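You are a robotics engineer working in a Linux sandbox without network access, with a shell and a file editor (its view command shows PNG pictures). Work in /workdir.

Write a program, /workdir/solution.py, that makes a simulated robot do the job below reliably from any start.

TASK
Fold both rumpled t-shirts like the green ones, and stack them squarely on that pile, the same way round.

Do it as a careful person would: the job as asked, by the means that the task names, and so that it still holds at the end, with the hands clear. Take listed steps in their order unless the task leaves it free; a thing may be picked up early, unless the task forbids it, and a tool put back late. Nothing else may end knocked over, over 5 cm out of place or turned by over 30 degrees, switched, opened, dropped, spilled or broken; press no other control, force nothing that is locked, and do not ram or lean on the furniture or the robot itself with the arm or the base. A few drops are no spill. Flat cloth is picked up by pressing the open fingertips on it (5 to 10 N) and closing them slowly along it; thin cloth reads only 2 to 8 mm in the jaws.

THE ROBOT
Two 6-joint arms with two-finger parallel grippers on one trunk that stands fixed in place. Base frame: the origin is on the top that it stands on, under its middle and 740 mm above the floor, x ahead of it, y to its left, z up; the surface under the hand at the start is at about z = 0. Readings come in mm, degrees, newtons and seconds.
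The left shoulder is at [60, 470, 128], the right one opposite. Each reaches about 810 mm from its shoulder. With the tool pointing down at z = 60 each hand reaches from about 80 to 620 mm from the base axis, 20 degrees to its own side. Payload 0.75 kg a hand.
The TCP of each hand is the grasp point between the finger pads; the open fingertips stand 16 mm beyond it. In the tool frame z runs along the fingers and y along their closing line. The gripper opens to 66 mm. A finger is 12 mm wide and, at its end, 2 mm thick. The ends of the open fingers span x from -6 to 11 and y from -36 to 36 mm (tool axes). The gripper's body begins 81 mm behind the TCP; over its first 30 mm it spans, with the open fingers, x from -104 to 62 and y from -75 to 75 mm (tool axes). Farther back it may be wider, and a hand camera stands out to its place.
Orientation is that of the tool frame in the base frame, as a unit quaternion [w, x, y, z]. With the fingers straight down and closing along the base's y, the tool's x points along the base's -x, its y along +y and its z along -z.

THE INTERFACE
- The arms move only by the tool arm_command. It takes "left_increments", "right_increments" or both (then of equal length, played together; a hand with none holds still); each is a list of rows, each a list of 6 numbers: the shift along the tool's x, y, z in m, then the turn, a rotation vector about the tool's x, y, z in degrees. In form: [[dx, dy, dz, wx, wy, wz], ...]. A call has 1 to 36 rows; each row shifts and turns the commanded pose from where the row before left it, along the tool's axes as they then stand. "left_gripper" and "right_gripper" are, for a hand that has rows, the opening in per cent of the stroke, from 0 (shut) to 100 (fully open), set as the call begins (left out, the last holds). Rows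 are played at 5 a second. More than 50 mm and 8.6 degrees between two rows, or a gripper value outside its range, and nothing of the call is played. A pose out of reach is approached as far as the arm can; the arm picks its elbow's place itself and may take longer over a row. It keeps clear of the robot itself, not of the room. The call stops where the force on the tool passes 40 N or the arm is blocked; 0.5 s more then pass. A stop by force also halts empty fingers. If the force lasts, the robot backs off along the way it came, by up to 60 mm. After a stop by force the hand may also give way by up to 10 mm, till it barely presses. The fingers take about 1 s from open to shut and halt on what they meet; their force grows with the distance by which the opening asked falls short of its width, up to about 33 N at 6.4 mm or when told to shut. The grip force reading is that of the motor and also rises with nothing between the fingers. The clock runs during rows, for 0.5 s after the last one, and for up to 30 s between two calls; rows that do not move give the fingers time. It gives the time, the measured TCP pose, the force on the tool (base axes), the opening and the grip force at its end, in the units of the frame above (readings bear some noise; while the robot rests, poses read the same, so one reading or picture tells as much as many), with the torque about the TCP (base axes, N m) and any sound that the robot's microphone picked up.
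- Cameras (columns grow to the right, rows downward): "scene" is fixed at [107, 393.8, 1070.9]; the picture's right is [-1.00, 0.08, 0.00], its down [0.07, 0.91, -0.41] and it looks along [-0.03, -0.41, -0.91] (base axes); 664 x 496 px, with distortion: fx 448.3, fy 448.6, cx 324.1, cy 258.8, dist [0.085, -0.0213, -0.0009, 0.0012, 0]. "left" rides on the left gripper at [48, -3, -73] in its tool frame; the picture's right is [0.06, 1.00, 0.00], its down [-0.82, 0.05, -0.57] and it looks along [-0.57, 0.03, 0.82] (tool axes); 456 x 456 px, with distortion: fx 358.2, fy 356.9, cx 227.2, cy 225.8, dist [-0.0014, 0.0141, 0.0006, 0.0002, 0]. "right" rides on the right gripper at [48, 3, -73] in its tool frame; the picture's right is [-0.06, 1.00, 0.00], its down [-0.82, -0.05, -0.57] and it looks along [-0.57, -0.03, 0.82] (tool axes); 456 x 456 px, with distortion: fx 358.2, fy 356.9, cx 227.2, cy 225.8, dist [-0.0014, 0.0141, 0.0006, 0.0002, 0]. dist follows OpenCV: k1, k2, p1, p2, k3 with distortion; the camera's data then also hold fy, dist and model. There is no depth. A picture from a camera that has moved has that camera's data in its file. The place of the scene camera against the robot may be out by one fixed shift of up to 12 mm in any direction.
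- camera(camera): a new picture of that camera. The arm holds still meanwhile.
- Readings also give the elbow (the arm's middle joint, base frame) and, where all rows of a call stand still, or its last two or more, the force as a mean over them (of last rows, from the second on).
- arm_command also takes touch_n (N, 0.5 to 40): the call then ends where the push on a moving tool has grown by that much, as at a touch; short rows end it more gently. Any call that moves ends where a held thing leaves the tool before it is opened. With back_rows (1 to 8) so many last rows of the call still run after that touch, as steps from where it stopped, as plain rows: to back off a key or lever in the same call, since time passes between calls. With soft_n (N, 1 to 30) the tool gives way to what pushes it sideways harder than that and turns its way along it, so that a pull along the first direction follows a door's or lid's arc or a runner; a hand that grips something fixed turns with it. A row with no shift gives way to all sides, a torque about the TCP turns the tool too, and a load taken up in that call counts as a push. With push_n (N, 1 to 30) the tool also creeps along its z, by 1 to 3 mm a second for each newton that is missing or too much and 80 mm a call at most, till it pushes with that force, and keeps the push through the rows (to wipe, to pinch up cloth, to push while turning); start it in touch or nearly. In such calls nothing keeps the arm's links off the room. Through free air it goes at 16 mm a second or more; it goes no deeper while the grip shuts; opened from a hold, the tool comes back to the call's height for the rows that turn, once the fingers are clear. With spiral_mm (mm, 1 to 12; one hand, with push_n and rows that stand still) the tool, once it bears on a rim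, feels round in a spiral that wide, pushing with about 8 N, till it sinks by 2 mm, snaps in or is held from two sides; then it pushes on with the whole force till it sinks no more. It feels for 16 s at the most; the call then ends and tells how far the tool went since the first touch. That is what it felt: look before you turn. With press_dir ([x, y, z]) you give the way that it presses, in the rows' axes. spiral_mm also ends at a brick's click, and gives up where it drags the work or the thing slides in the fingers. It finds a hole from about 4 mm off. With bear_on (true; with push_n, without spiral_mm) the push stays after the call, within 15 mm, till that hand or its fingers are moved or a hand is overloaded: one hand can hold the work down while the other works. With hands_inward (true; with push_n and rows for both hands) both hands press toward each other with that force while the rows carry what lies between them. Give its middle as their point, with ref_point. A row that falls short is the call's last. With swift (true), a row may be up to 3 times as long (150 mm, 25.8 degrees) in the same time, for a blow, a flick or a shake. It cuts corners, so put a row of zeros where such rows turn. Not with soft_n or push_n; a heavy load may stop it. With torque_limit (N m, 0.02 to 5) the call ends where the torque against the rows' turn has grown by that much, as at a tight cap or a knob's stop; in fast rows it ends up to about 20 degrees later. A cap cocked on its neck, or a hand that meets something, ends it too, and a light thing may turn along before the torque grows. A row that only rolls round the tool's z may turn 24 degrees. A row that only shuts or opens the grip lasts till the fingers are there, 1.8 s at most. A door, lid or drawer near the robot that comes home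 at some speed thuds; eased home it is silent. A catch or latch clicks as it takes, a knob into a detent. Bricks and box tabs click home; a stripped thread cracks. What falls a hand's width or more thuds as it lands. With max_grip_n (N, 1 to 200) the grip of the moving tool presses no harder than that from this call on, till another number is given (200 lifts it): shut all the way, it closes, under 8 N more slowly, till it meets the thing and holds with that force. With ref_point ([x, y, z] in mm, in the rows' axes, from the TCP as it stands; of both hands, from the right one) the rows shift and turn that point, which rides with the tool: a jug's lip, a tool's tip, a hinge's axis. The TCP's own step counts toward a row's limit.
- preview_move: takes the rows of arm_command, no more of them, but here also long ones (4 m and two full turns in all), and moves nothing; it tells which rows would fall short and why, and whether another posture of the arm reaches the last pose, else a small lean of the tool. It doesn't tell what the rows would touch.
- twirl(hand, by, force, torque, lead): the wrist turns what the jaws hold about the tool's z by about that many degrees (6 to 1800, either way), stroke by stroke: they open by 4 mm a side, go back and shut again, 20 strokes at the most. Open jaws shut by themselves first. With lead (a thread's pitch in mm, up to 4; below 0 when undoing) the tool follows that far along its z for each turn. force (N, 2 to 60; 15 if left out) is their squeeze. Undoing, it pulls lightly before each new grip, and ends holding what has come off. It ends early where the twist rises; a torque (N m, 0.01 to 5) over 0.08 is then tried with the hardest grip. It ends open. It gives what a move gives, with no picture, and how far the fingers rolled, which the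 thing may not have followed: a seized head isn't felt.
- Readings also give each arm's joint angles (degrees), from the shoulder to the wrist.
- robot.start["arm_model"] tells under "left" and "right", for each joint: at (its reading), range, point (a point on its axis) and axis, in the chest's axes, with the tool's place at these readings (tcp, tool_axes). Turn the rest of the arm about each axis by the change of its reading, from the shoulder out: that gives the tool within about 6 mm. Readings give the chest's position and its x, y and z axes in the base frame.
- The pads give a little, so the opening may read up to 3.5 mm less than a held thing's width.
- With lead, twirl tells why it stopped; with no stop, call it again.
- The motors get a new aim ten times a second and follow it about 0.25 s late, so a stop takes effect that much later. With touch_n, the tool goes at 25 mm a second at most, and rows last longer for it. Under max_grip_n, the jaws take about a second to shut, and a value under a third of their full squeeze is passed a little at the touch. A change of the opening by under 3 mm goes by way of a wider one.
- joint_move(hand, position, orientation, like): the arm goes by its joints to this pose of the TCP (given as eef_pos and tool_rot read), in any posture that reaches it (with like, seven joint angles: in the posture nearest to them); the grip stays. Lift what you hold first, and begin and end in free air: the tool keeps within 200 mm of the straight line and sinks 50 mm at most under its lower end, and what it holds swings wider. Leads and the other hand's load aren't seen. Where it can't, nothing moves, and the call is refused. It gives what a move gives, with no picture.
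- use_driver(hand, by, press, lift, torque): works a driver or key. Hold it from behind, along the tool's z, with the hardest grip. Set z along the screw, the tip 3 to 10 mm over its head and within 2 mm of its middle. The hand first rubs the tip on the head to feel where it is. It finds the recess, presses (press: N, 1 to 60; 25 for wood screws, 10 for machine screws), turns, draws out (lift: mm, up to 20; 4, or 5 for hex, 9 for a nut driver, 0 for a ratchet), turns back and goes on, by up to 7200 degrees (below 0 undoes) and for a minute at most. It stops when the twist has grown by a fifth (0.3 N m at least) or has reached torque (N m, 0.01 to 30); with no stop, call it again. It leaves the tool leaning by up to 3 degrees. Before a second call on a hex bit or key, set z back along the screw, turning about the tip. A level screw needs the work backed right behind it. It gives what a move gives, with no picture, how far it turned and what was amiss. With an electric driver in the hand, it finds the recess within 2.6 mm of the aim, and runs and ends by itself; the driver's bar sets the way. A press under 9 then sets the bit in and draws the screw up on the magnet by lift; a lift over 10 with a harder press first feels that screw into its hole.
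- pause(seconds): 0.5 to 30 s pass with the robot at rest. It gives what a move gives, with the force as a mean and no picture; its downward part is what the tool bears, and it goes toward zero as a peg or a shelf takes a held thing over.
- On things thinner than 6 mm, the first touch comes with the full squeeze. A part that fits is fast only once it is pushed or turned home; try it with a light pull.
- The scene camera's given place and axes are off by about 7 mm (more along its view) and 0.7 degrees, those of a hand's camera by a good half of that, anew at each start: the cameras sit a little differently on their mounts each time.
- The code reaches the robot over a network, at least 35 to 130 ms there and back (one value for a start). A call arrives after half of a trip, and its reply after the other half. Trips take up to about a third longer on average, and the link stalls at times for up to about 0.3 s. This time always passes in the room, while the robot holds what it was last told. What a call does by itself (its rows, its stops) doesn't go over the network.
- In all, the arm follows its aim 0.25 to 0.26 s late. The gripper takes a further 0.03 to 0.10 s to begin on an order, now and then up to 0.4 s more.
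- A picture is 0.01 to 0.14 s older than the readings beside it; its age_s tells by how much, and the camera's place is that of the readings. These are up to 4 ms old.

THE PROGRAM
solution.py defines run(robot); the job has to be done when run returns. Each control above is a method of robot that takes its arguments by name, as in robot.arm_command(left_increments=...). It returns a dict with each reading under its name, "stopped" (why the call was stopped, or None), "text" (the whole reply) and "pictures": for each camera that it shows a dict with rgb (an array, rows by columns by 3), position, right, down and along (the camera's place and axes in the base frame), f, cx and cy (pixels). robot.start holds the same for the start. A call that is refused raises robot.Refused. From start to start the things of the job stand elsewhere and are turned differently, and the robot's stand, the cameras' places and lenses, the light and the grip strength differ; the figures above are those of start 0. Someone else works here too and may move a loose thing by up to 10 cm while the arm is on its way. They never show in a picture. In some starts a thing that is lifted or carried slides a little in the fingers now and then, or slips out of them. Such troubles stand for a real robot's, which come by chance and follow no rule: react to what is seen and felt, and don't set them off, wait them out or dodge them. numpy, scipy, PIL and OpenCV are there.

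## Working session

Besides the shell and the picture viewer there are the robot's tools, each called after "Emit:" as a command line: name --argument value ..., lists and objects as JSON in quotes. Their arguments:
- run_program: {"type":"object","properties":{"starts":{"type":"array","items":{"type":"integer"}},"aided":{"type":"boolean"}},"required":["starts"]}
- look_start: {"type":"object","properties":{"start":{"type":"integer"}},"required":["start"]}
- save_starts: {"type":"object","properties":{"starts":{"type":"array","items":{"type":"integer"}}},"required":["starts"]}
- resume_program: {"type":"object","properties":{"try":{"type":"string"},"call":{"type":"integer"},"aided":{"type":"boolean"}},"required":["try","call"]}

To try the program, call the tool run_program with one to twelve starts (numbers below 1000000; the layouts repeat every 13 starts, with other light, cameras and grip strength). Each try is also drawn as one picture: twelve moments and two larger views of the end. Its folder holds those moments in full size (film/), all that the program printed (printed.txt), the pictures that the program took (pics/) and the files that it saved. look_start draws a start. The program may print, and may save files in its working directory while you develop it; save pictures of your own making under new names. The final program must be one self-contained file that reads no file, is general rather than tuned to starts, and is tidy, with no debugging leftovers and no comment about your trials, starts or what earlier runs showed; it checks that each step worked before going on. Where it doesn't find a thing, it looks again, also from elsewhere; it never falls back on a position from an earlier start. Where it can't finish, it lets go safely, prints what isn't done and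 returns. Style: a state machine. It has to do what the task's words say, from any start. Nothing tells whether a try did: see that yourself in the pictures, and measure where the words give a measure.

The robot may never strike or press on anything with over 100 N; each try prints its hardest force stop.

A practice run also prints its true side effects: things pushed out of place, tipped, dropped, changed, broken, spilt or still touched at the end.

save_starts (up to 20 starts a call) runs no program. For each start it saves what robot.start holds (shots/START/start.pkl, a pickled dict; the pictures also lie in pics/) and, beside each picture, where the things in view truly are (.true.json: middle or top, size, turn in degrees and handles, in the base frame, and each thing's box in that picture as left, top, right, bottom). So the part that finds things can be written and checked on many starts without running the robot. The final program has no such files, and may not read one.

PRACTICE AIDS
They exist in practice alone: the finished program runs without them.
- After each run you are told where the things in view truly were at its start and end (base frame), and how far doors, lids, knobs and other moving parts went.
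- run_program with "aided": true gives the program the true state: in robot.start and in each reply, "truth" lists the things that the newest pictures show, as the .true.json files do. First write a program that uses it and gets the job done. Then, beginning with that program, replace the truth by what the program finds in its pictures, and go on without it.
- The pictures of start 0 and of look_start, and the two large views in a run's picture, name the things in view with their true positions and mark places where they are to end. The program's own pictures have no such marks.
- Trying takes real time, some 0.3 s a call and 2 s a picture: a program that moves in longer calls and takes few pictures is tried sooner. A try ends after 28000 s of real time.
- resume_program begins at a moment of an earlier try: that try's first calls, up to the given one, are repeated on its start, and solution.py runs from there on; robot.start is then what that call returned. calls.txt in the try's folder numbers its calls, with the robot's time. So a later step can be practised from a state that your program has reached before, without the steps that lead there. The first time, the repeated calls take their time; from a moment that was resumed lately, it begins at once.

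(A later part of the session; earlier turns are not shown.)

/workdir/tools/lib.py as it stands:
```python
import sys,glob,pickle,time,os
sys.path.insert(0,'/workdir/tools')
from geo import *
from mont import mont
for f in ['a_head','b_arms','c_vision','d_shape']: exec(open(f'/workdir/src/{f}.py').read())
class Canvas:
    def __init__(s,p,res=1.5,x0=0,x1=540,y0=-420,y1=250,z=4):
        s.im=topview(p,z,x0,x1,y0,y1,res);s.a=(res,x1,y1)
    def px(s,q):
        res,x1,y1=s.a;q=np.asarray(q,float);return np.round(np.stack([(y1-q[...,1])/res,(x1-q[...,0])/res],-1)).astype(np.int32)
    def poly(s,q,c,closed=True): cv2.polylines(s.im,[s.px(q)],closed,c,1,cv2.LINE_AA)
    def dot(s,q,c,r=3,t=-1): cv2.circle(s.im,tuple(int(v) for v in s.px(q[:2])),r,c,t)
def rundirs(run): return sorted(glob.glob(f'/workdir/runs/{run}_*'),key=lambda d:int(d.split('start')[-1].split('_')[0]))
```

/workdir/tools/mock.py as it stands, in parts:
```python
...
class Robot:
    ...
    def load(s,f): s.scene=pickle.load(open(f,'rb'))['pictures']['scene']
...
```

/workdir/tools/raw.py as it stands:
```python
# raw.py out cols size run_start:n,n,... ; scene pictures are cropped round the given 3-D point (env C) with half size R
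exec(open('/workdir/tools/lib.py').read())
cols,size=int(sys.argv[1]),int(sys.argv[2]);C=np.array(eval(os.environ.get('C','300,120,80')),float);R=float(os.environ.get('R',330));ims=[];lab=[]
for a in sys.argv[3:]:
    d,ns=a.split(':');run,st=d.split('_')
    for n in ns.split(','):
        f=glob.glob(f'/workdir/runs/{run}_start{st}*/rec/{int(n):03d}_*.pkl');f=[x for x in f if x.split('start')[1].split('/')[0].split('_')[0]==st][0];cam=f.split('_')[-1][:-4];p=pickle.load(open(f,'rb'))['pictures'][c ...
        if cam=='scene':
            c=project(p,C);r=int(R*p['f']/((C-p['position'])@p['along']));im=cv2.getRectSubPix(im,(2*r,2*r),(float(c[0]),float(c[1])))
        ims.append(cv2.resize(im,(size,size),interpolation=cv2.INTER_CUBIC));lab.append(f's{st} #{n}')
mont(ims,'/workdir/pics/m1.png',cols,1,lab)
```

```bash
cd /workdir && for s in 62 66 70; do echo == $s; grep -B9 "SETBACK Blocked" runs/020_start$s/log.txt | cut -c1-260; done; for s in 61 62 63 65 67 68; do awk '/\] stacked.* not /{on=1;n=0} on&&/pinch|contact/{print; n++; if(n==3) on=0}' runs/020_start$s/log.txt | cut -c1-120; done
```

```text
== 62
[ 7851] contact left miss [-1.6, -0.8] z 1.32 F 14.2
[ 7851] contact right miss [-2.5, -2.8] z 1.13 F 8.8
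[ 7863]    #652 t=1002.5 l n=4 p=[400.1, 86.4, 18.9] F=[-2.0, 0.8, 12.5] o=2.3 ff=33.1 left_gripper=0 right_gripper=0 
[ 7863]    #652 t=1002.5 r n=4 p=[406.0, -145.5, 18.3] F=[-2.3, -0.1, 12.2] o=2.3 ff=33.2 left_gripper=0 right_gripper=0 
[ 7863] pinched left miss [-15.7, 3.6] 2.9 2.3
[ 7863] pinched right miss [-16.8, -7.4] 2.23 2.3
[ 7902]    #653 t=1005.8 l n=21 p=[352.9, 25.2, 330.5] F=[2.5, -3.8, 2.0] o=2.3 ff=33.1  STOP stopped in row 13 (right hand): the force on the tool passed its limit at 40 N (the readings are from after th
[ 7902]    #653 t=1005.8 r n=21 p=[243.0, -145.6, 331.5] F=[0.3, 0.7, 1.2] o=2.3 ff=33.3  STOP stopped in row 13 (right hand): the force on the tool passed its limit at 40 N (the readings are from after th
[ 7902]       text: stops so far: 1, the hardest at 40 N
[ 7902] SETBACK Blocked('stopped in row 13 (right hand): the force on the tool passed its limit at 40 N (the readings are from after the stop); the commanded pose is now the measured one')
== 66
[ 3208] contact left miss [-1.6, -0.3] z -0.89 F 8.0
[ 3208] contact right miss [-0.7, -0.2] z -0.68 F 16.0
[ 3226]    #269 t=377.4 l n=4 p=[433.6, 67.6, 16.4] F=[-1.6, -0.4, 10.8] o=3.1 ff=25.9 left_gripper=0 right_gripper=0 
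[ 3226]    #269 t=377.4 r n=4 p=[430.4, -199.3, 16.0] F=[0.1, -1.3, 13.1] o=2.5 ff=26.2 left_gripper=0 right_gripper=0 
[ 3226] pinched left miss [-15.7, 4.4] 0.38 3.1
[ 3226] pinched right miss [-16.4, -2.6] 0.0 2.5
[ 3292]    #270 t=380.2 l n=18 p=[249.6, 38.8, 300.1] F=[0.2, -0.4, 0.7] o=3.1 ff=26.1  STOP stopped in row 11 (left hand): the force on the tool passed its limit at 40 N (the readings are from after the
[ 3292]    #270 t=380.2 r n=18 p=[359.5, -178.2, 310.1] F=[3.6, 3.4, 2.1] o=2.2 ff=25.5  STOP stopped in row 11 (left hand): the force on the tool passed its limit at 40 N (the readings are from after the
[ 3292]       text: stops so far: 1, the hardest at 40 N
[ 3292] SETBACK Blocked('stopped in row 11 (left hand): the force on the tool passed its limit at 40 N (the readings are from after the stop); the commanded pose is now the measured one')
== 70
[ 1536] contact right miss [-2.4, -4.6] z 6.12 F 6.8
[ 1552]    #118 t=176.1 r n=4 p=[278.2, 99.4, 22.5] F=[-0.5, 0.7, 8.9] o=3.7 ff=26.9 right_gripper=0 
[ 1552] pinched right miss [-11.9, -25.6] 6.43 3.7
[ 1552] span 207.03
[ 1568]    #119 t=177.4 l n=1 p=[143.9, 216.0, 128.7] F=[0.3, -2.4, -0.2] o=54.2 ff=0.1 left_gripper=83 
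[ 1578]    #120 t=178.4 l n=2 p=[142.7, 217.5, 199.3] F=[0.3, -0.1, -3.1] o=54.2 ff=0.0  
[ 1622]    #121 t=182.3 l n=19 p=[369.9, 420.1, 211.6] F=[-1.0, -7.4, 0.8] o=53.0 ff=0.0 swift=True STOP stopped in row 17 (right hand): the force on the tool passed its limit at 40 N (the readings are from after th
[ 1622]    #121 t=182.3 r n=19 p=[258.0, 120.5, 277.2] F=[2.4, 4.8, -3.3] o=3.1 ff=27.4 swift=True STOP stopped in row 17 (right hand): the force on the tool passed its limit at 40 N (the readings are from after th
[ 1622]       text: stops so far: 1, the hardest at 40 N
[ 1622] SETBACK Blocked('stopped in row 17 (right hand): the force on the tool passed its limit at 40 N (the readings are from after the stop); the commanded pose is now the measured one')
[ 1622] STATE recover
[ 1624]    #122 pic scene
[ 1634]    #123 t=183.6 l n=3 p=[377.4, 441.9, 216.0] F=[-9.3, -16.9, 0.5] o=51.5 ff=0.2 swift=True 
[ 1634]       text: stops so far: 1, the hardest at 40 N
[ 1634]    resync left [4.7, 22.0, -0.0, 2.9, 0.2, 2.5]
[ 1653]    #124 t=184.8 r n=10 p=[262.4, 107.7, 241.6] F=[-0.6, -1.7, -1.0] o=2.8 ff=27.0  STOP stopped in row 3 (right hand): the force on the tool passed its limit at 40 N (the readings are from after the
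[ 1653]       text: stops so far: 2, the hardest at 40 N
[ 1653] SETBACK Blocked('stopped in row 3 (right hand): the force on the tool passed its limit at 40 N (the readings are from after the stop); the commanded pose is now the measured one')
[ 3141] pinch {'left': [360.0, 295.0, 60.0, -30.0, 0.0, 0.0]} 366.28
[ 3190] contact left miss [0.1, 1.6] z 54.5 F 3.1
[ 3220] pinched left miss [17.2, 1.3] 52.2 2.8
[ 3459] pinch {'left': [353.0, 299.0, 58.0, -30.0, 0.0, 0.0]} 363.62
[ 3494] contact left miss [-0.6, -0.3] z 53.99 F 2.8
[ 3512] pinched left miss [15.9, -0.4] 50.8 3.4
[ 2794] pinch {'left': [342.0, 292.0, 58.0, -32.0, 0.0, 0.0]} 349.42
[ 2849] contact left miss [-0.4, 0.2] z 52.6 F 2.9
[ 2878] pinched left miss [15.8, -0.1] 50.4 3.1
[ 4349] pinch {'left': [361.0, 288.0, 60.0, -31.0, 0.0, 0.0]} 362.53
[ 4382] contact left miss [-1.4, -1.1] z 52.59 F 3.7
[ 4401] pinched left miss [16.1, -1.2] 48.9 3.6
[ 3951] pinch {'left': [351.0, 302.0, 58.0, -30.0, 0.0, 0.0]} 363.36
[ 3989] contact left miss [-0.4, 1.0] z 53.7 F 2.7
[ 4008] pinched left miss [16.4, -0.7] 50.9 2.9
[ 2573] pinch {'left': [346.0, 296.0, 58.0, -31.0, 0.0, 0.0]} 355.83
[ 2629] contact left miss [-0.8, -0.6] z 53.49 F 3.1
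[ 2650] pinched left miss [16.0, -1.3] 50.5 2.4
[ 6392] pinch {'right': [376.0, -360.0, 22.0, 55.0, 0.0, 0.0]} 399.7
[ 6408] contact right miss [0.4, -0.1] z 0.91 F 5.3
[ 6417] pinched right miss [19.2, -7.2] 1.2 2.4
```

```bash
cd /workdir && grep -B22 "SETBACK Blocked" runs/020_start62/log.txt | grep -E "open\?|spread hold|pinch " | cut -c1-220; grep -B40 "SETBACK Blocked" runs/020_start66/log.txt | grep -E "open\?|spread hold|pinch " | cut -c1-220; python3 - <<'E'
import pickle
for s,n in ((62,654),(66,271),(70,122)):
    r=pickle.load(open(f'runs/020_start{s}/rec/{n:03d}_scene.pkl','rb'))
    print(s,{k:v for k,v in r.items() if 'joint' in k or 'elbow' in k})
r=pickle.load(open(f'runs/020_start{s}/rec/000_start.pkl','rb'));print(r['arm_model']['left']['range'])
E
grep -l "force on the tool passed" runs/01[6-9]*/log.txt; python3 tools/raw.py 3 620 020_62:654 020_66:271 020_70:122,97,98 020_63:39
```

```text
[ 7835] spread hold 118.0 90.84 -5.0 [234.8, -201.8]
[ 7835] pinch {'left': [399.0, 92.0, 22.0, -89.0, -2.0, -2.0], 'right': [409.0, -152.0, 22.0, 91.0, 4.0, 9.0]} 33.98
[ 3183] open? 0.94 [90.6, -85.1] 0.03 print 0.0 collar 35.96 widths [288.0, 284.0, 286.0] lengths [388.0, 386.0] sleeves [49.0, 73.0]
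[ 3184] spread hold 130.0 90.03 175.0 [212.5, -219.2]
[ 3184] pinch {'left': [432.0, 72.0, 22.0, -90.0, -2.0, -2.0], 'right': [432.0, -206.0, 22.0, 90.0, -2.0, 2.0]} 45.66
62 {'left_joint angles': [57.5, 15.7, 0.0, 55.7, -2.3, 75.2, -69.5], 'left_elbow': [134.1, 353.0, 400.9], 'right_joint angles': [61.2, -8.8, 0.0, 82.4, -1.2, 85.5, 7.3], 'right_elbow': [66.1, -458.0, 434.1], "left joints allow a turn about the tool's z of": [100.0, -240.0], "right joints allow a turn about the tool's z of": [160.0, -180.0]}
66 {'left_joint angles': [67.1, 6.7, 0.0, 71.3, -2.0, 77.4, 7.3], 'left_elbow': [97.1, 383.1, 418.9], 'right_joint angles': [44.4, -1.1, 0.0, 78.1, -0.3, 81.8, -75.9], 'right_elbow': [98.0, -431.8, 429.2], "left joints allow a turn about the tool's z of": [180.0, -160.0], "right joints allow a turn about the tool's z of": [250.0, -100.0]}
70 {'left_joint angles': [6.4, -8.1, 0.0, 102.5, 4.3, 86.3, 0.7], 'left_elbow': [75.9, 468.0, 433.0], 'right_joint angles': [70.5, 30.1, 0.0, 46.1, 3.3, 63.5, -37.7], 'right_elbow': [127.2, -280.1, 357.8], "left joints allow a turn about the tool's z of": [170.0, -170.0], "right joints allow a turn about the tool's z of": [210.0, -130.0]}
[[-175.0, 175.0], [-104.0, 70.0], [0.0, 0.0], [2.0, 178.0], [-175.0, 175.0], [-105.0, 126.0], [-175.0, 175.0]]
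runs/016_start37/log.txt
runs/016_start39/log.txt
runs/016_start42/log.txt
runs/016_start43/log.txt
runs/016_start44/log.txt
runs/016_start45/log.txt
runs/016_start46/log.txt
runs/019_start48/log.txt
runs/019_start50/log.txt
runs/019_start53/log.txt
runs/019_start59/log.txtTraceback (most recent call last):
  File "/workdir/tools/raw.py", line 7, in <module>
    f=glob.glob(f'/workdir/runs/{run}_start{st}*/rec/{int(n):03d}_*.pkl');f=[x for x in f if x.split('start')[1].split('/')[0].split('_')[0]==st][0];cam=f.split('_')[-1][:-4];p=pickle.load(open(f,'rb'))['pictures'][cam];im=p['rgb'][:,:,::-1].copy()
                                                                            ~~~~~~~~~~~~~~~~~~~~~~~~~~~~~~~~~~~~~~~~~~~~~~~~~~~~~~~~~~~~~~~~~~~~~^^^
IndexError: list index out of range
```

View /workdir/pics/m1.png

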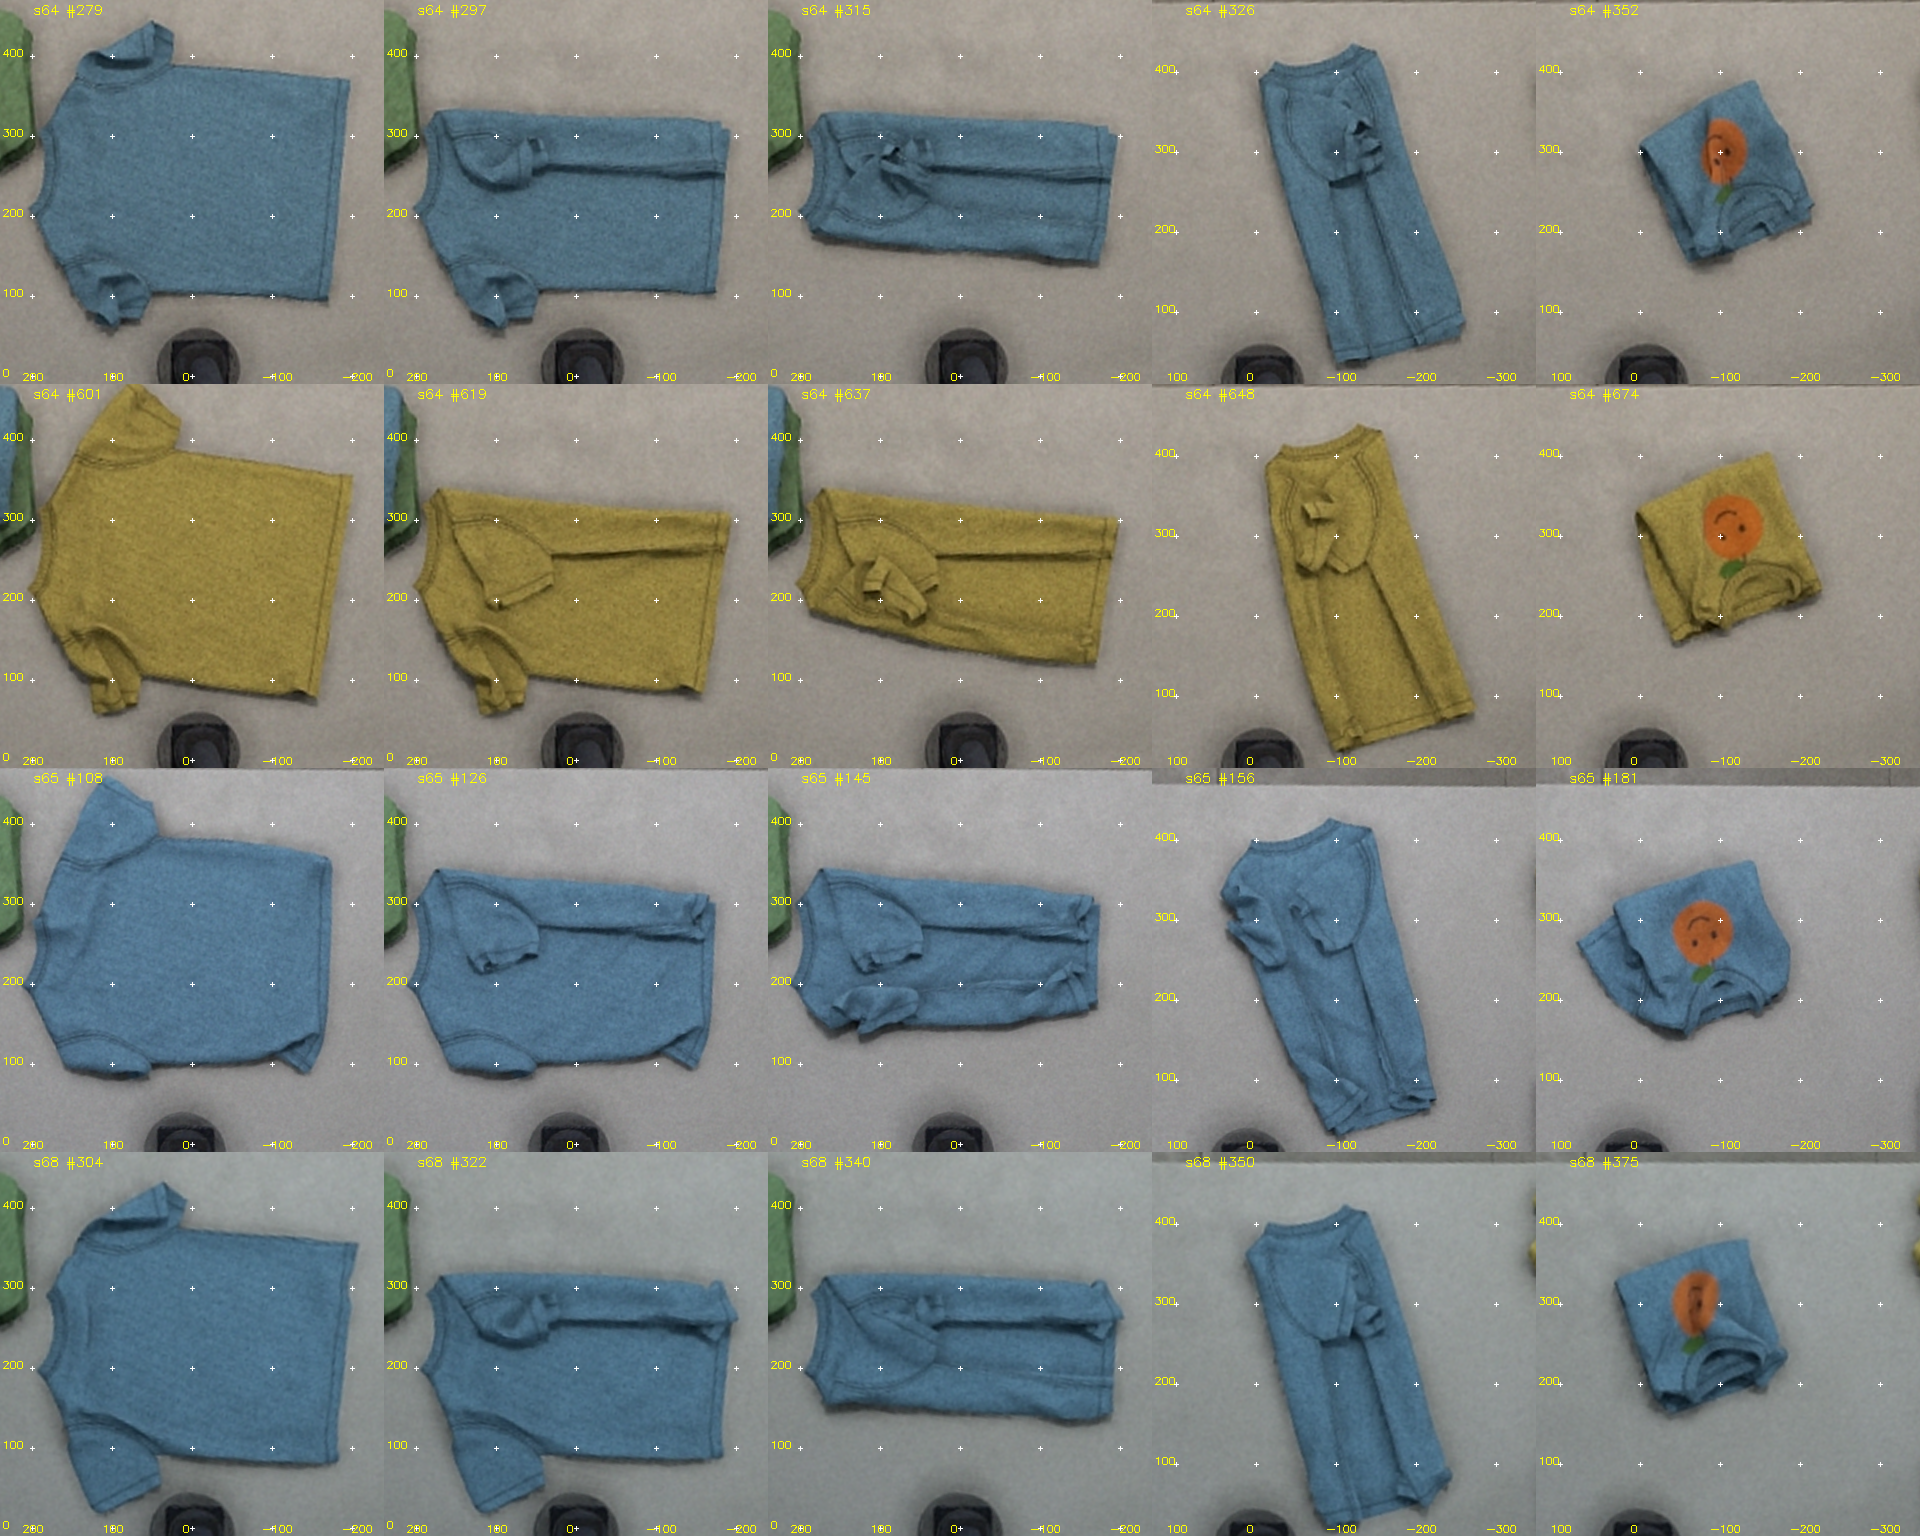

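```bash
cd /workdir && grep -B8 "has been moved" runs/020_start70/log.txt runs/020_start63/log.txt | grep "pic scene"; for s in 48 50 53 59; do grep -B3 "SETBACK Blocked.*force" runs/019_start$s/log.txt | grep "STOP" | cut -c1-170 | sed "s/^/$s /"; done; python3 tools/raw.py 3 620 020_62:654 020_66:271 020_70:122,98 020_63:39
```

```text
runs/020_start70/log.txt-[ 1063]    #96 pic scene
runs/020_start70/log.txt-[ 1127]    #98 pic scene
runs/020_start63/log.txt-[  400]    #37 pic scene
runs/020_start63/log.txt-[  432]    #39 pic scene
48 [ 1436]    #144 t=242.9 l n=3 p=[452.7, -179.9, 23.1] F=[5.5, -8.5, 0.3] o=34.3 ff=0.1  STOP stopped in row 3 (left hand): the force on the tool passed its limit at 40 N 
48 [ 1436]    #144 t=242.9 r n=3 p=[176.5, -259.6, 36.7] F=[-1.1, 0.5, -1.8] o=34.3 ff=0.0  STOP stopped in row 3 (left hand): the force on the tool passed its limit at 40 N
59 [ 4286]    #380 t=653.6 l n=15 p=[351.4, 226.4, 122.2] F=[0.8, -1.1, -1.0] o=34.5 ff=0.1 swift=True left_gripper=52 right_gripper=52 STOP stopped in row 14 (right hand): 
59 [ 4286]    #380 t=653.6 r n=15 p=[184.0, 100.8, 103.4] F=[-1.6, -0.2, -3.7] o=33.6 ff=0.1 swift=True left_gripper=52 right_gripper=52 STOP stopped in row 14 (right hand):
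```

View /workdir/pics/m1.png

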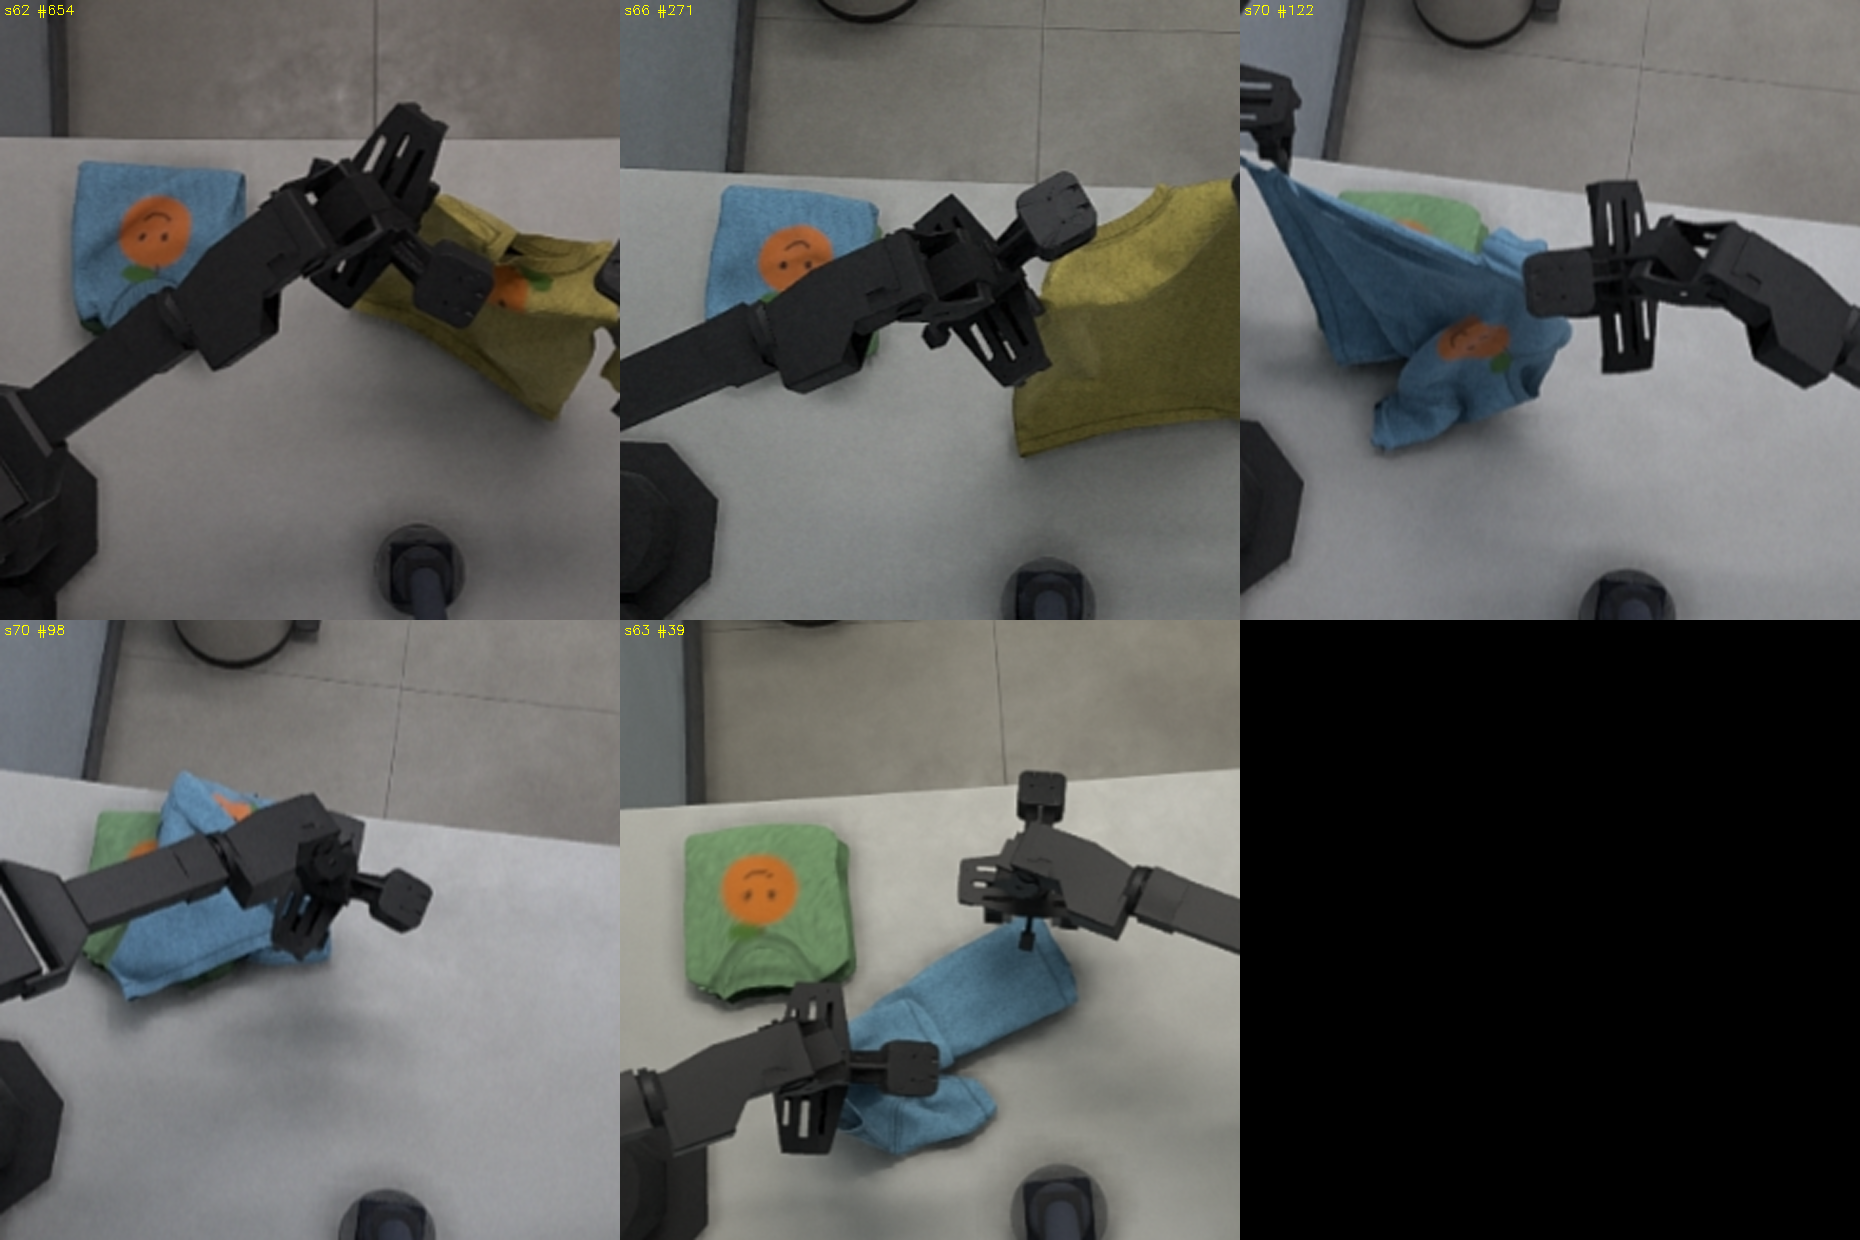

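```bash
cd /workdir && cat src/c_vision.py; cat tools/st.py
```

```text
# ---------------------------------------------------------------- the cameras
# Pictures are laid onto a map of the table: rows run along x, columns along y.

CELL = 2.0
MAP_CORNER = np.array([-260.0, -720.0])
MAP_XY = MAP_CORNER + CELL * np.moveaxis(np.mgrid[:440, :670], 0, -1)
PRINT_HUE, PILE_HUE = -53.0, -130.0
GREEN = 0.3 * towards(PILE_HUE)


def cell_of(xy):
    return np.clip(np.round((np.asarray(xy) - MAP_CORNER) / CELL).astype(int), 0, np.array(MAP_XY.shape[:2]) - 1)


def read_map(values, xy):
    cells = cell_of(xy)
    return values[cells[..., 0], cells[..., 1]]


def disc(radius):
    size = 2 * int(round(radius / CELL)) + 1
    return cv2.getStructuringElement(cv2.MORPH_ELLIPSE, (size, size))


def morph(mask, operation, radius):
    return cv2.morphologyEx(mask.astype(np.uint8), operation, disc(radius)) > 0


def area(mask):
    return float(mask.sum()) * CELL ** 2


def blobs(mask, least_area):
    """The connected parts of a map, largest first."""
    _, labels, stats, _ = cv2.connectedComponentsWithStats(mask.astype(np.uint8))
    order = 1 + np.argsort(-stats[1:, cv2.CC_STAT_AREA])
    return [labels == k for k in order if stats[k, cv2.CC_STAT_AREA] * CELL ** 2 >= least_area]


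def outline(mask):
    contours, _ = cv2.findContours(mask.astype(np.uint8), cv2.RETR_EXTERNAL, cv2.CHAIN_APPROX_NONE)
    if not contours:
        raise Setback("there is no cloth where it should be")
    return MAP_CORNER + CELL * max(contours, key=cv2.contourArea)[:, 0, ::-1]


def deepest(mask):
    """The place that lies farthest inside a map's cloth."""
    return MAP_XY.reshape(-1, 2)[np.argmax(ndimage.distance_transform_edt(mask))]


class View:
    """A picture, with its colours told against the grey of the table."""

    def __init__(self, picture, shift=0.0):
        self.picture = picture
        self.position = np.array(picture["position"], float) + shift
        self.axes = np.array([picture["right"], picture["down"], picture["along"]], float)
        self.focal = np.array([picture["f"], picture.get("fy", picture["f"])])
        self.centre = np.array([picture["cx"], picture["cy"]])
        self.rgb = cv2.GaussianBlur(np.asarray(picture["rgb"], np.float32), (0, 0), 0.7)
        logs = np.log(self.rgb + 4)
        self.chroma = logs[..., [0, 2]] - logs[..., [1]]
        self.light = self.rgb.max(axis=2)
        plain = (np.linalg.norm(self.chroma, axis=2) < 0.22) & (self.light > 60)
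        if plain.sum() > 500:
            plain &= self.light >= np.percentile(self.light[plain], 60)
            self.chroma -= np.median(self.chroma[plain], axis=0)
            self.light /= np.median(self.light[plain])
        else:
            self.light /= np.percentile(self.light, 95)

    def pixels(self, points):
        x, y, z = np.moveaxis((points - self.position) @ self.axes.T, -1, 0)
        x, y = x / np.maximum(z, 1e-3), y / np.maximum(z, 1e-3)
        k1, k2, p1, p2, k3 = self.picture.get("dist", np.zeros(5))
        x, y = np.clip(x, -1.3, 1.3), np.clip(y, -1.1, 1.1)
        r2 = x * x + y * y
        gain = 1 + r2 * (k1 + r2 * (k2 + r2 * k3))
        bent = np.stack([x * gain + 2 * p1 * x * y + p2 * (r2 + 2 * x * x),
                         y * gain + 2 * p2 * x * y + p1 * (r2 + 2 * y * y)], axis=-1)
        return bent * self.focal + self.centre

    def mapped(self, image, z):
        uv = self.pixels(np.dstack([MAP_XY, np.full(MAP_XY.shape[:2], z)])).astype(np.float32)
        return cv2.remap(np.asarray(image, np.float32), uv[..., 0], uv[..., 1], cv2.INTER_LINEAR)

    def coloured(self, hue, least, spread=22.0):
        along, aside = self.chroma @ towards(hue), np.abs(self.chroma @ towards(hue + 90))
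        return (along > least) & (aside < along * np.tan(np.radians(spread))) & (self.light > 0.17)

    def print_centre(self, colour, z):
        """The middle of the round print on cloth of this colour, from as much of its rim as shows; or None."""
        printed = ndimage.binary_fill_holes(self.sight(colour, z).printed)
        if area(printed) < 2500:
            return None
        rim = outline(printed)
        rim = rim[read_map(morph(self.mapped(self.cloth(colour), z) > 0.5, cv2.MORPH_DILATE, 10), rim)]
        start = np.r_[MAP_XY[printed].mean(axis=0), np.sqrt(area(printed) / np.pi)]
        return optimize.least_squares(lambda v: np.r_[np.linalg.norm(rim - v[:2], axis=1) - v[2], 0.1 * (v - start)],
                                      start, loss="soft_l1").x[:2]

    def cloth(self, colour):
        return self.coloured(heading(colour), 0.45 * norm(colour))

    def sight(self, colour, z):
        """Maps, at the height z, of the cloth of this colour, of its print, and of what is surely not that cloth."""
        orange = self.coloured(PRINT_HUE, 0.5, 12.0)
        cloth = self.cloth(colour)
        free = ~cloth & (self.light > 0.4)
        cloth, orange, free = np.moveaxis(self.mapped(np.dstack([cloth, orange, free]), z) > 0.5, -1, 0)
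        parts = blobs(morph(cloth, cv2.MORPH_OPEN, 2), 300)
        parts = [part for part in parts if morph(part, cv2.MORPH_ERODE, 6).any()]
        cloth = np.any(parts, axis=0) if parts else np.zeros_like(cloth)
        near = morph(cloth, cv2.MORPH_DILATE, 14)
        printed = np.zeros_like(cloth)
        for spot in blobs(orange, 40):
            if (spot & near).any():
                printed |= spot
        cloth |= morph(cloth | printed, cv2.MORPH_CLOSE, 14) & morph(printed, cv2.MORPH_DILATE, 30)
        return Sight(ndimage.binary_fill_holes(cloth), printed, free)


class Sight:
    """Where a shirt shows on the map of the table."""

    def __init__(self, cloth, printed, free):
        self.cloth, self.printed, self.free = cloth, printed, free & ~cloth
        self.signed = self.cloth.astype(np.float32) - self.free
        self.face_up = area(printed) > 500

    def main_part(self):
        cloth = (blobs(self.cloth, 0) or [self.cloth])[0]
        return Sight(cloth, self.printed & cloth, self.free)

    def hidden_share(self, ignored=False):
        """How much of the outline may be the edge of something in the way."""
        if area(self.cloth) < 3000:
            return 1.0
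        unknown = morph(~(self.cloth | self.free | ignored), cv2.MORPH_OPEN, 8)
        return float(np.mean(read_map(morph(unknown, cv2.MORPH_DILATE, 6), outline(self.cloth))))

    def has_moved_since(self, before):
        near = morph(before.cloth, cv2.MORPH_DILATE, 60)
        return area(morph(self.cloth & before.free & near, cv2.MORPH_OPEN, 6)) > 1200

    def patched(self, where, other, shift):
        """This sight, with one part of it taken from another that lies off by the shift."""
        def patch(name):
            return np.where(where, ndimage.shift(getattr(other, name), -shift / CELL, order=0), getattr(self, name))
        return Sight(patch("cloth"), patch("printed"), patch("free"))


def mount_error(arms, hand, picture):
    """Where the hand's camera truly sits against its given place (tool axes), from the open fingertips that it sees."""
    view, axes = View(picture), arms.axes(hand)
    half = arms.opening(hand) / 2 + 0.2
    corners = arms.tips(hand) + np.array([[6.0, -half, 0.0], [6.0, half, 0.0]]) @ axes.T
    seen = []
    for (u, v), inward in zip(view.pixels(corners).astype(int) - 45, (1, -1)):
        window = view.light[v:v + 91, u:u + 91]
        dark, bright = np.percentile(window, [5, 70])
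        rows, columns = np.nonzero(blobs(window < dark + 0.3 * (bright - dark), 0)[0])
        best = np.argmax(0.6 * inward * columns - rows)
        seen.append([u + columns[best], v + rows[best]])

    def misfit(error):
        return np.r_[(view.pixels(corners - axes @ error) - seen).ravel() / 2.0, error / 3.0]

    return optimize.least_squares(misfit, np.zeros(3)).x


def match(near, far, spot, guess, leeway, radius=40.0):
    """The shift that takes the sight from afar onto the one from near by, round a spot of the near one.

    Also gives the share of that neighbourhood in which the two then agree.
    """
    size, slack = int(2 * radius / CELL), 30
    row, column = (np.asarray(spot) - MAP_CORNER) / CELL
    centre = (np.asarray(spot) - guess - MAP_CORNER) / CELL
    wide = cv2.getRectSubPix(far.signed, (2 * (size + slack) + 1,) * 2, (float(centre[1]), float(centre[0])))
    steps = CELL * np.moveaxis(np.mgrid[-slack:slack + 1, -slack:slack + 1], 0, -1)
    weight = np.exp(-0.5 * ((CELL * np.mgrid[-size:size + 1, -size:size + 1]) ** 2).sum(0) / radius ** 2)
    results = []
    for turn in (-6.0, -3.0, 0.0, 3.0, 6.0):
        warp = cv2.getRotationMatrix2D((float(column), float(row)), turn, 1.0)
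        warp[:, 2] += [size - column, size - row]
        patch = (cv2.warpAffine(near.signed, warp, weight.shape) * weight).astype(np.float32)
        agree = cv2.matchTemplate(wide, patch, cv2.TM_CCORR) / max(np.abs(patch).sum(), 1.0)
        score = agree - 0.01 * (steps ** 2).sum(-1) / leeway ** 2 - 0.0002 * turn ** 2
        best = np.unravel_index(np.argmax(score), score.shape)
        results.append((score[best], guess - steps[best], (1 + agree[best]) / 2))
    return max(results, key=lambda r: r[0])[1:]


class Eyes:
    """Takes pictures, and learns how far each arm's readings lie from the scene camera's map."""

    def __init__(self, robot, arms):
        self.robot, self.arms = robot, arms
        self.mount = {h: mount_error(arms, h, robot.start["pictures"][h]) for h in HANDS}
        self.offsets = []
        scene = View(robot.start["pictures"]["scene"])
        self.scene_camera = scene.position
        self.off_scene = morph(scene.mapped(np.ones_like(scene.light), 0.0) < 0.5, cv2.MORPH_DILATE, 10)

    def view(self, camera):
        picture = self.robot.camera(camera=camera)["pictures"][camera]
        return View(picture, self.arms.axes(camera) @ self.mount[camera] if camera in HANDS else 0.0)

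    def offset(self, hand, xy):
        """What to add to a place on the map to get this arm there, and how unsure that is."""
        def likeness(a, b):
            near = np.exp(-0.5 * norm(a[1] - b[1]) ** 2 / 500.0 ** 2)
            return near * (15.0 ** 2 + (a[0] == b[0]) * 10.0 ** 2)

        query = (hand, np.asarray(xy[:2], float))
        if not self.offsets:
            return np.zeros(2), np.sqrt(likeness(query, query))
        among = np.array([[likeness(a, b) for b in self.offsets] for a in self.offsets])
        toward = np.array([likeness(query, a) for a in self.offsets])
        weights = np.linalg.solve(among + np.diag([a[3] ** 2 for a in self.offsets]), toward)
        return weights @ [a[2] for a in self.offsets], np.sqrt(likeness(query, query) - weights @ toward)

    def for_arm(self, hand, xy):
        return np.asarray(xy[:2], float) + self.offset(hand, xy)[0]

    def for_map(self, hand, xy):
        return np.asarray(xy[:2], float) - self.offset(hand, xy)[0]

    def on_map(self, xy):
        """Where a place that is given from the robot's base lies on the map."""
        return np.mean([self.for_map(h, xy) for h in HANDS], axis=0)

    def learn(self, hand, xy, offset, doubt):
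        self.offsets.append((hand, np.array(xy[:2], float), np.array(offset, float), doubt))


def find_colours(view):
    """The colours of the rumpled shirts: large, strongly coloured patches that are not the green pile."""
    strong = (np.linalg.norm(view.chroma, axis=2) > 0.3) & (view.light > 0.4)
    strong &= ~view.coloured(PILE_HUE, 0.1) & ~view.coloured(PRINT_HUE, 0.1, 15.0)
    chroma = view.mapped(view.chroma, 20.0)
    patches = blobs(morph(view.mapped(strong, 20.0) > 0.5, cv2.MORPH_OPEN, 8), 3000)
    colours = []
    for patch in patches:
        colour = np.median(chroma[patch], axis=0)
        if all(abs(wrap(heading(colour) - heading(c))) > 25 for c in colours):
            colours.append(colour)
    return colours


def corners_of(sight, size=30.0):
    """Tips of the outline that point into free table: (place, inward direction, share of cloth round it)."""
    if not sight.cloth.any():
        return []
    kernel = disc(size).astype(np.float32) / disc(size).sum()
    line = outline(sight.cloth)
    share = 1 - read_map(cv2.filter2D(sight.free.astype(np.float32), -1, kernel), line)
    share = ndimage.gaussian_filter1d(share, 1.5, mode="wrap")
    points = MAP_XY[sight.cloth]
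    found = []
    for k in np.nonzero((share == ndimage.minimum_filter1d(share, 21, mode="wrap")) & (share < 0.45))[0]:
        round_it = points[np.linalg.norm(points - line[k], axis=1) < 1.3 * size]
        found.append((line[k], unit(round_it.mean(axis=0) - line[k]), float(share[k])))
    return found

# load a dumped state offline
import sys,os,gzip,pickle,glob,numpy as np
def load_state(run,st,n,src='/workdir/solution.py'):
    os.makedirs('/tmp/x_start0',exist_ok=True);os.chdir('/tmp/x_start0')
    G={};exec(compile(open(src).read(),src,'exec'),G)
    class R: last={};n=0
    job,state=G['restore'](R(),glob.glob(f'/workdir/runs/{run}_start{st}/rec/state_{n:03d}.gz')[0]);return G,job,state
```

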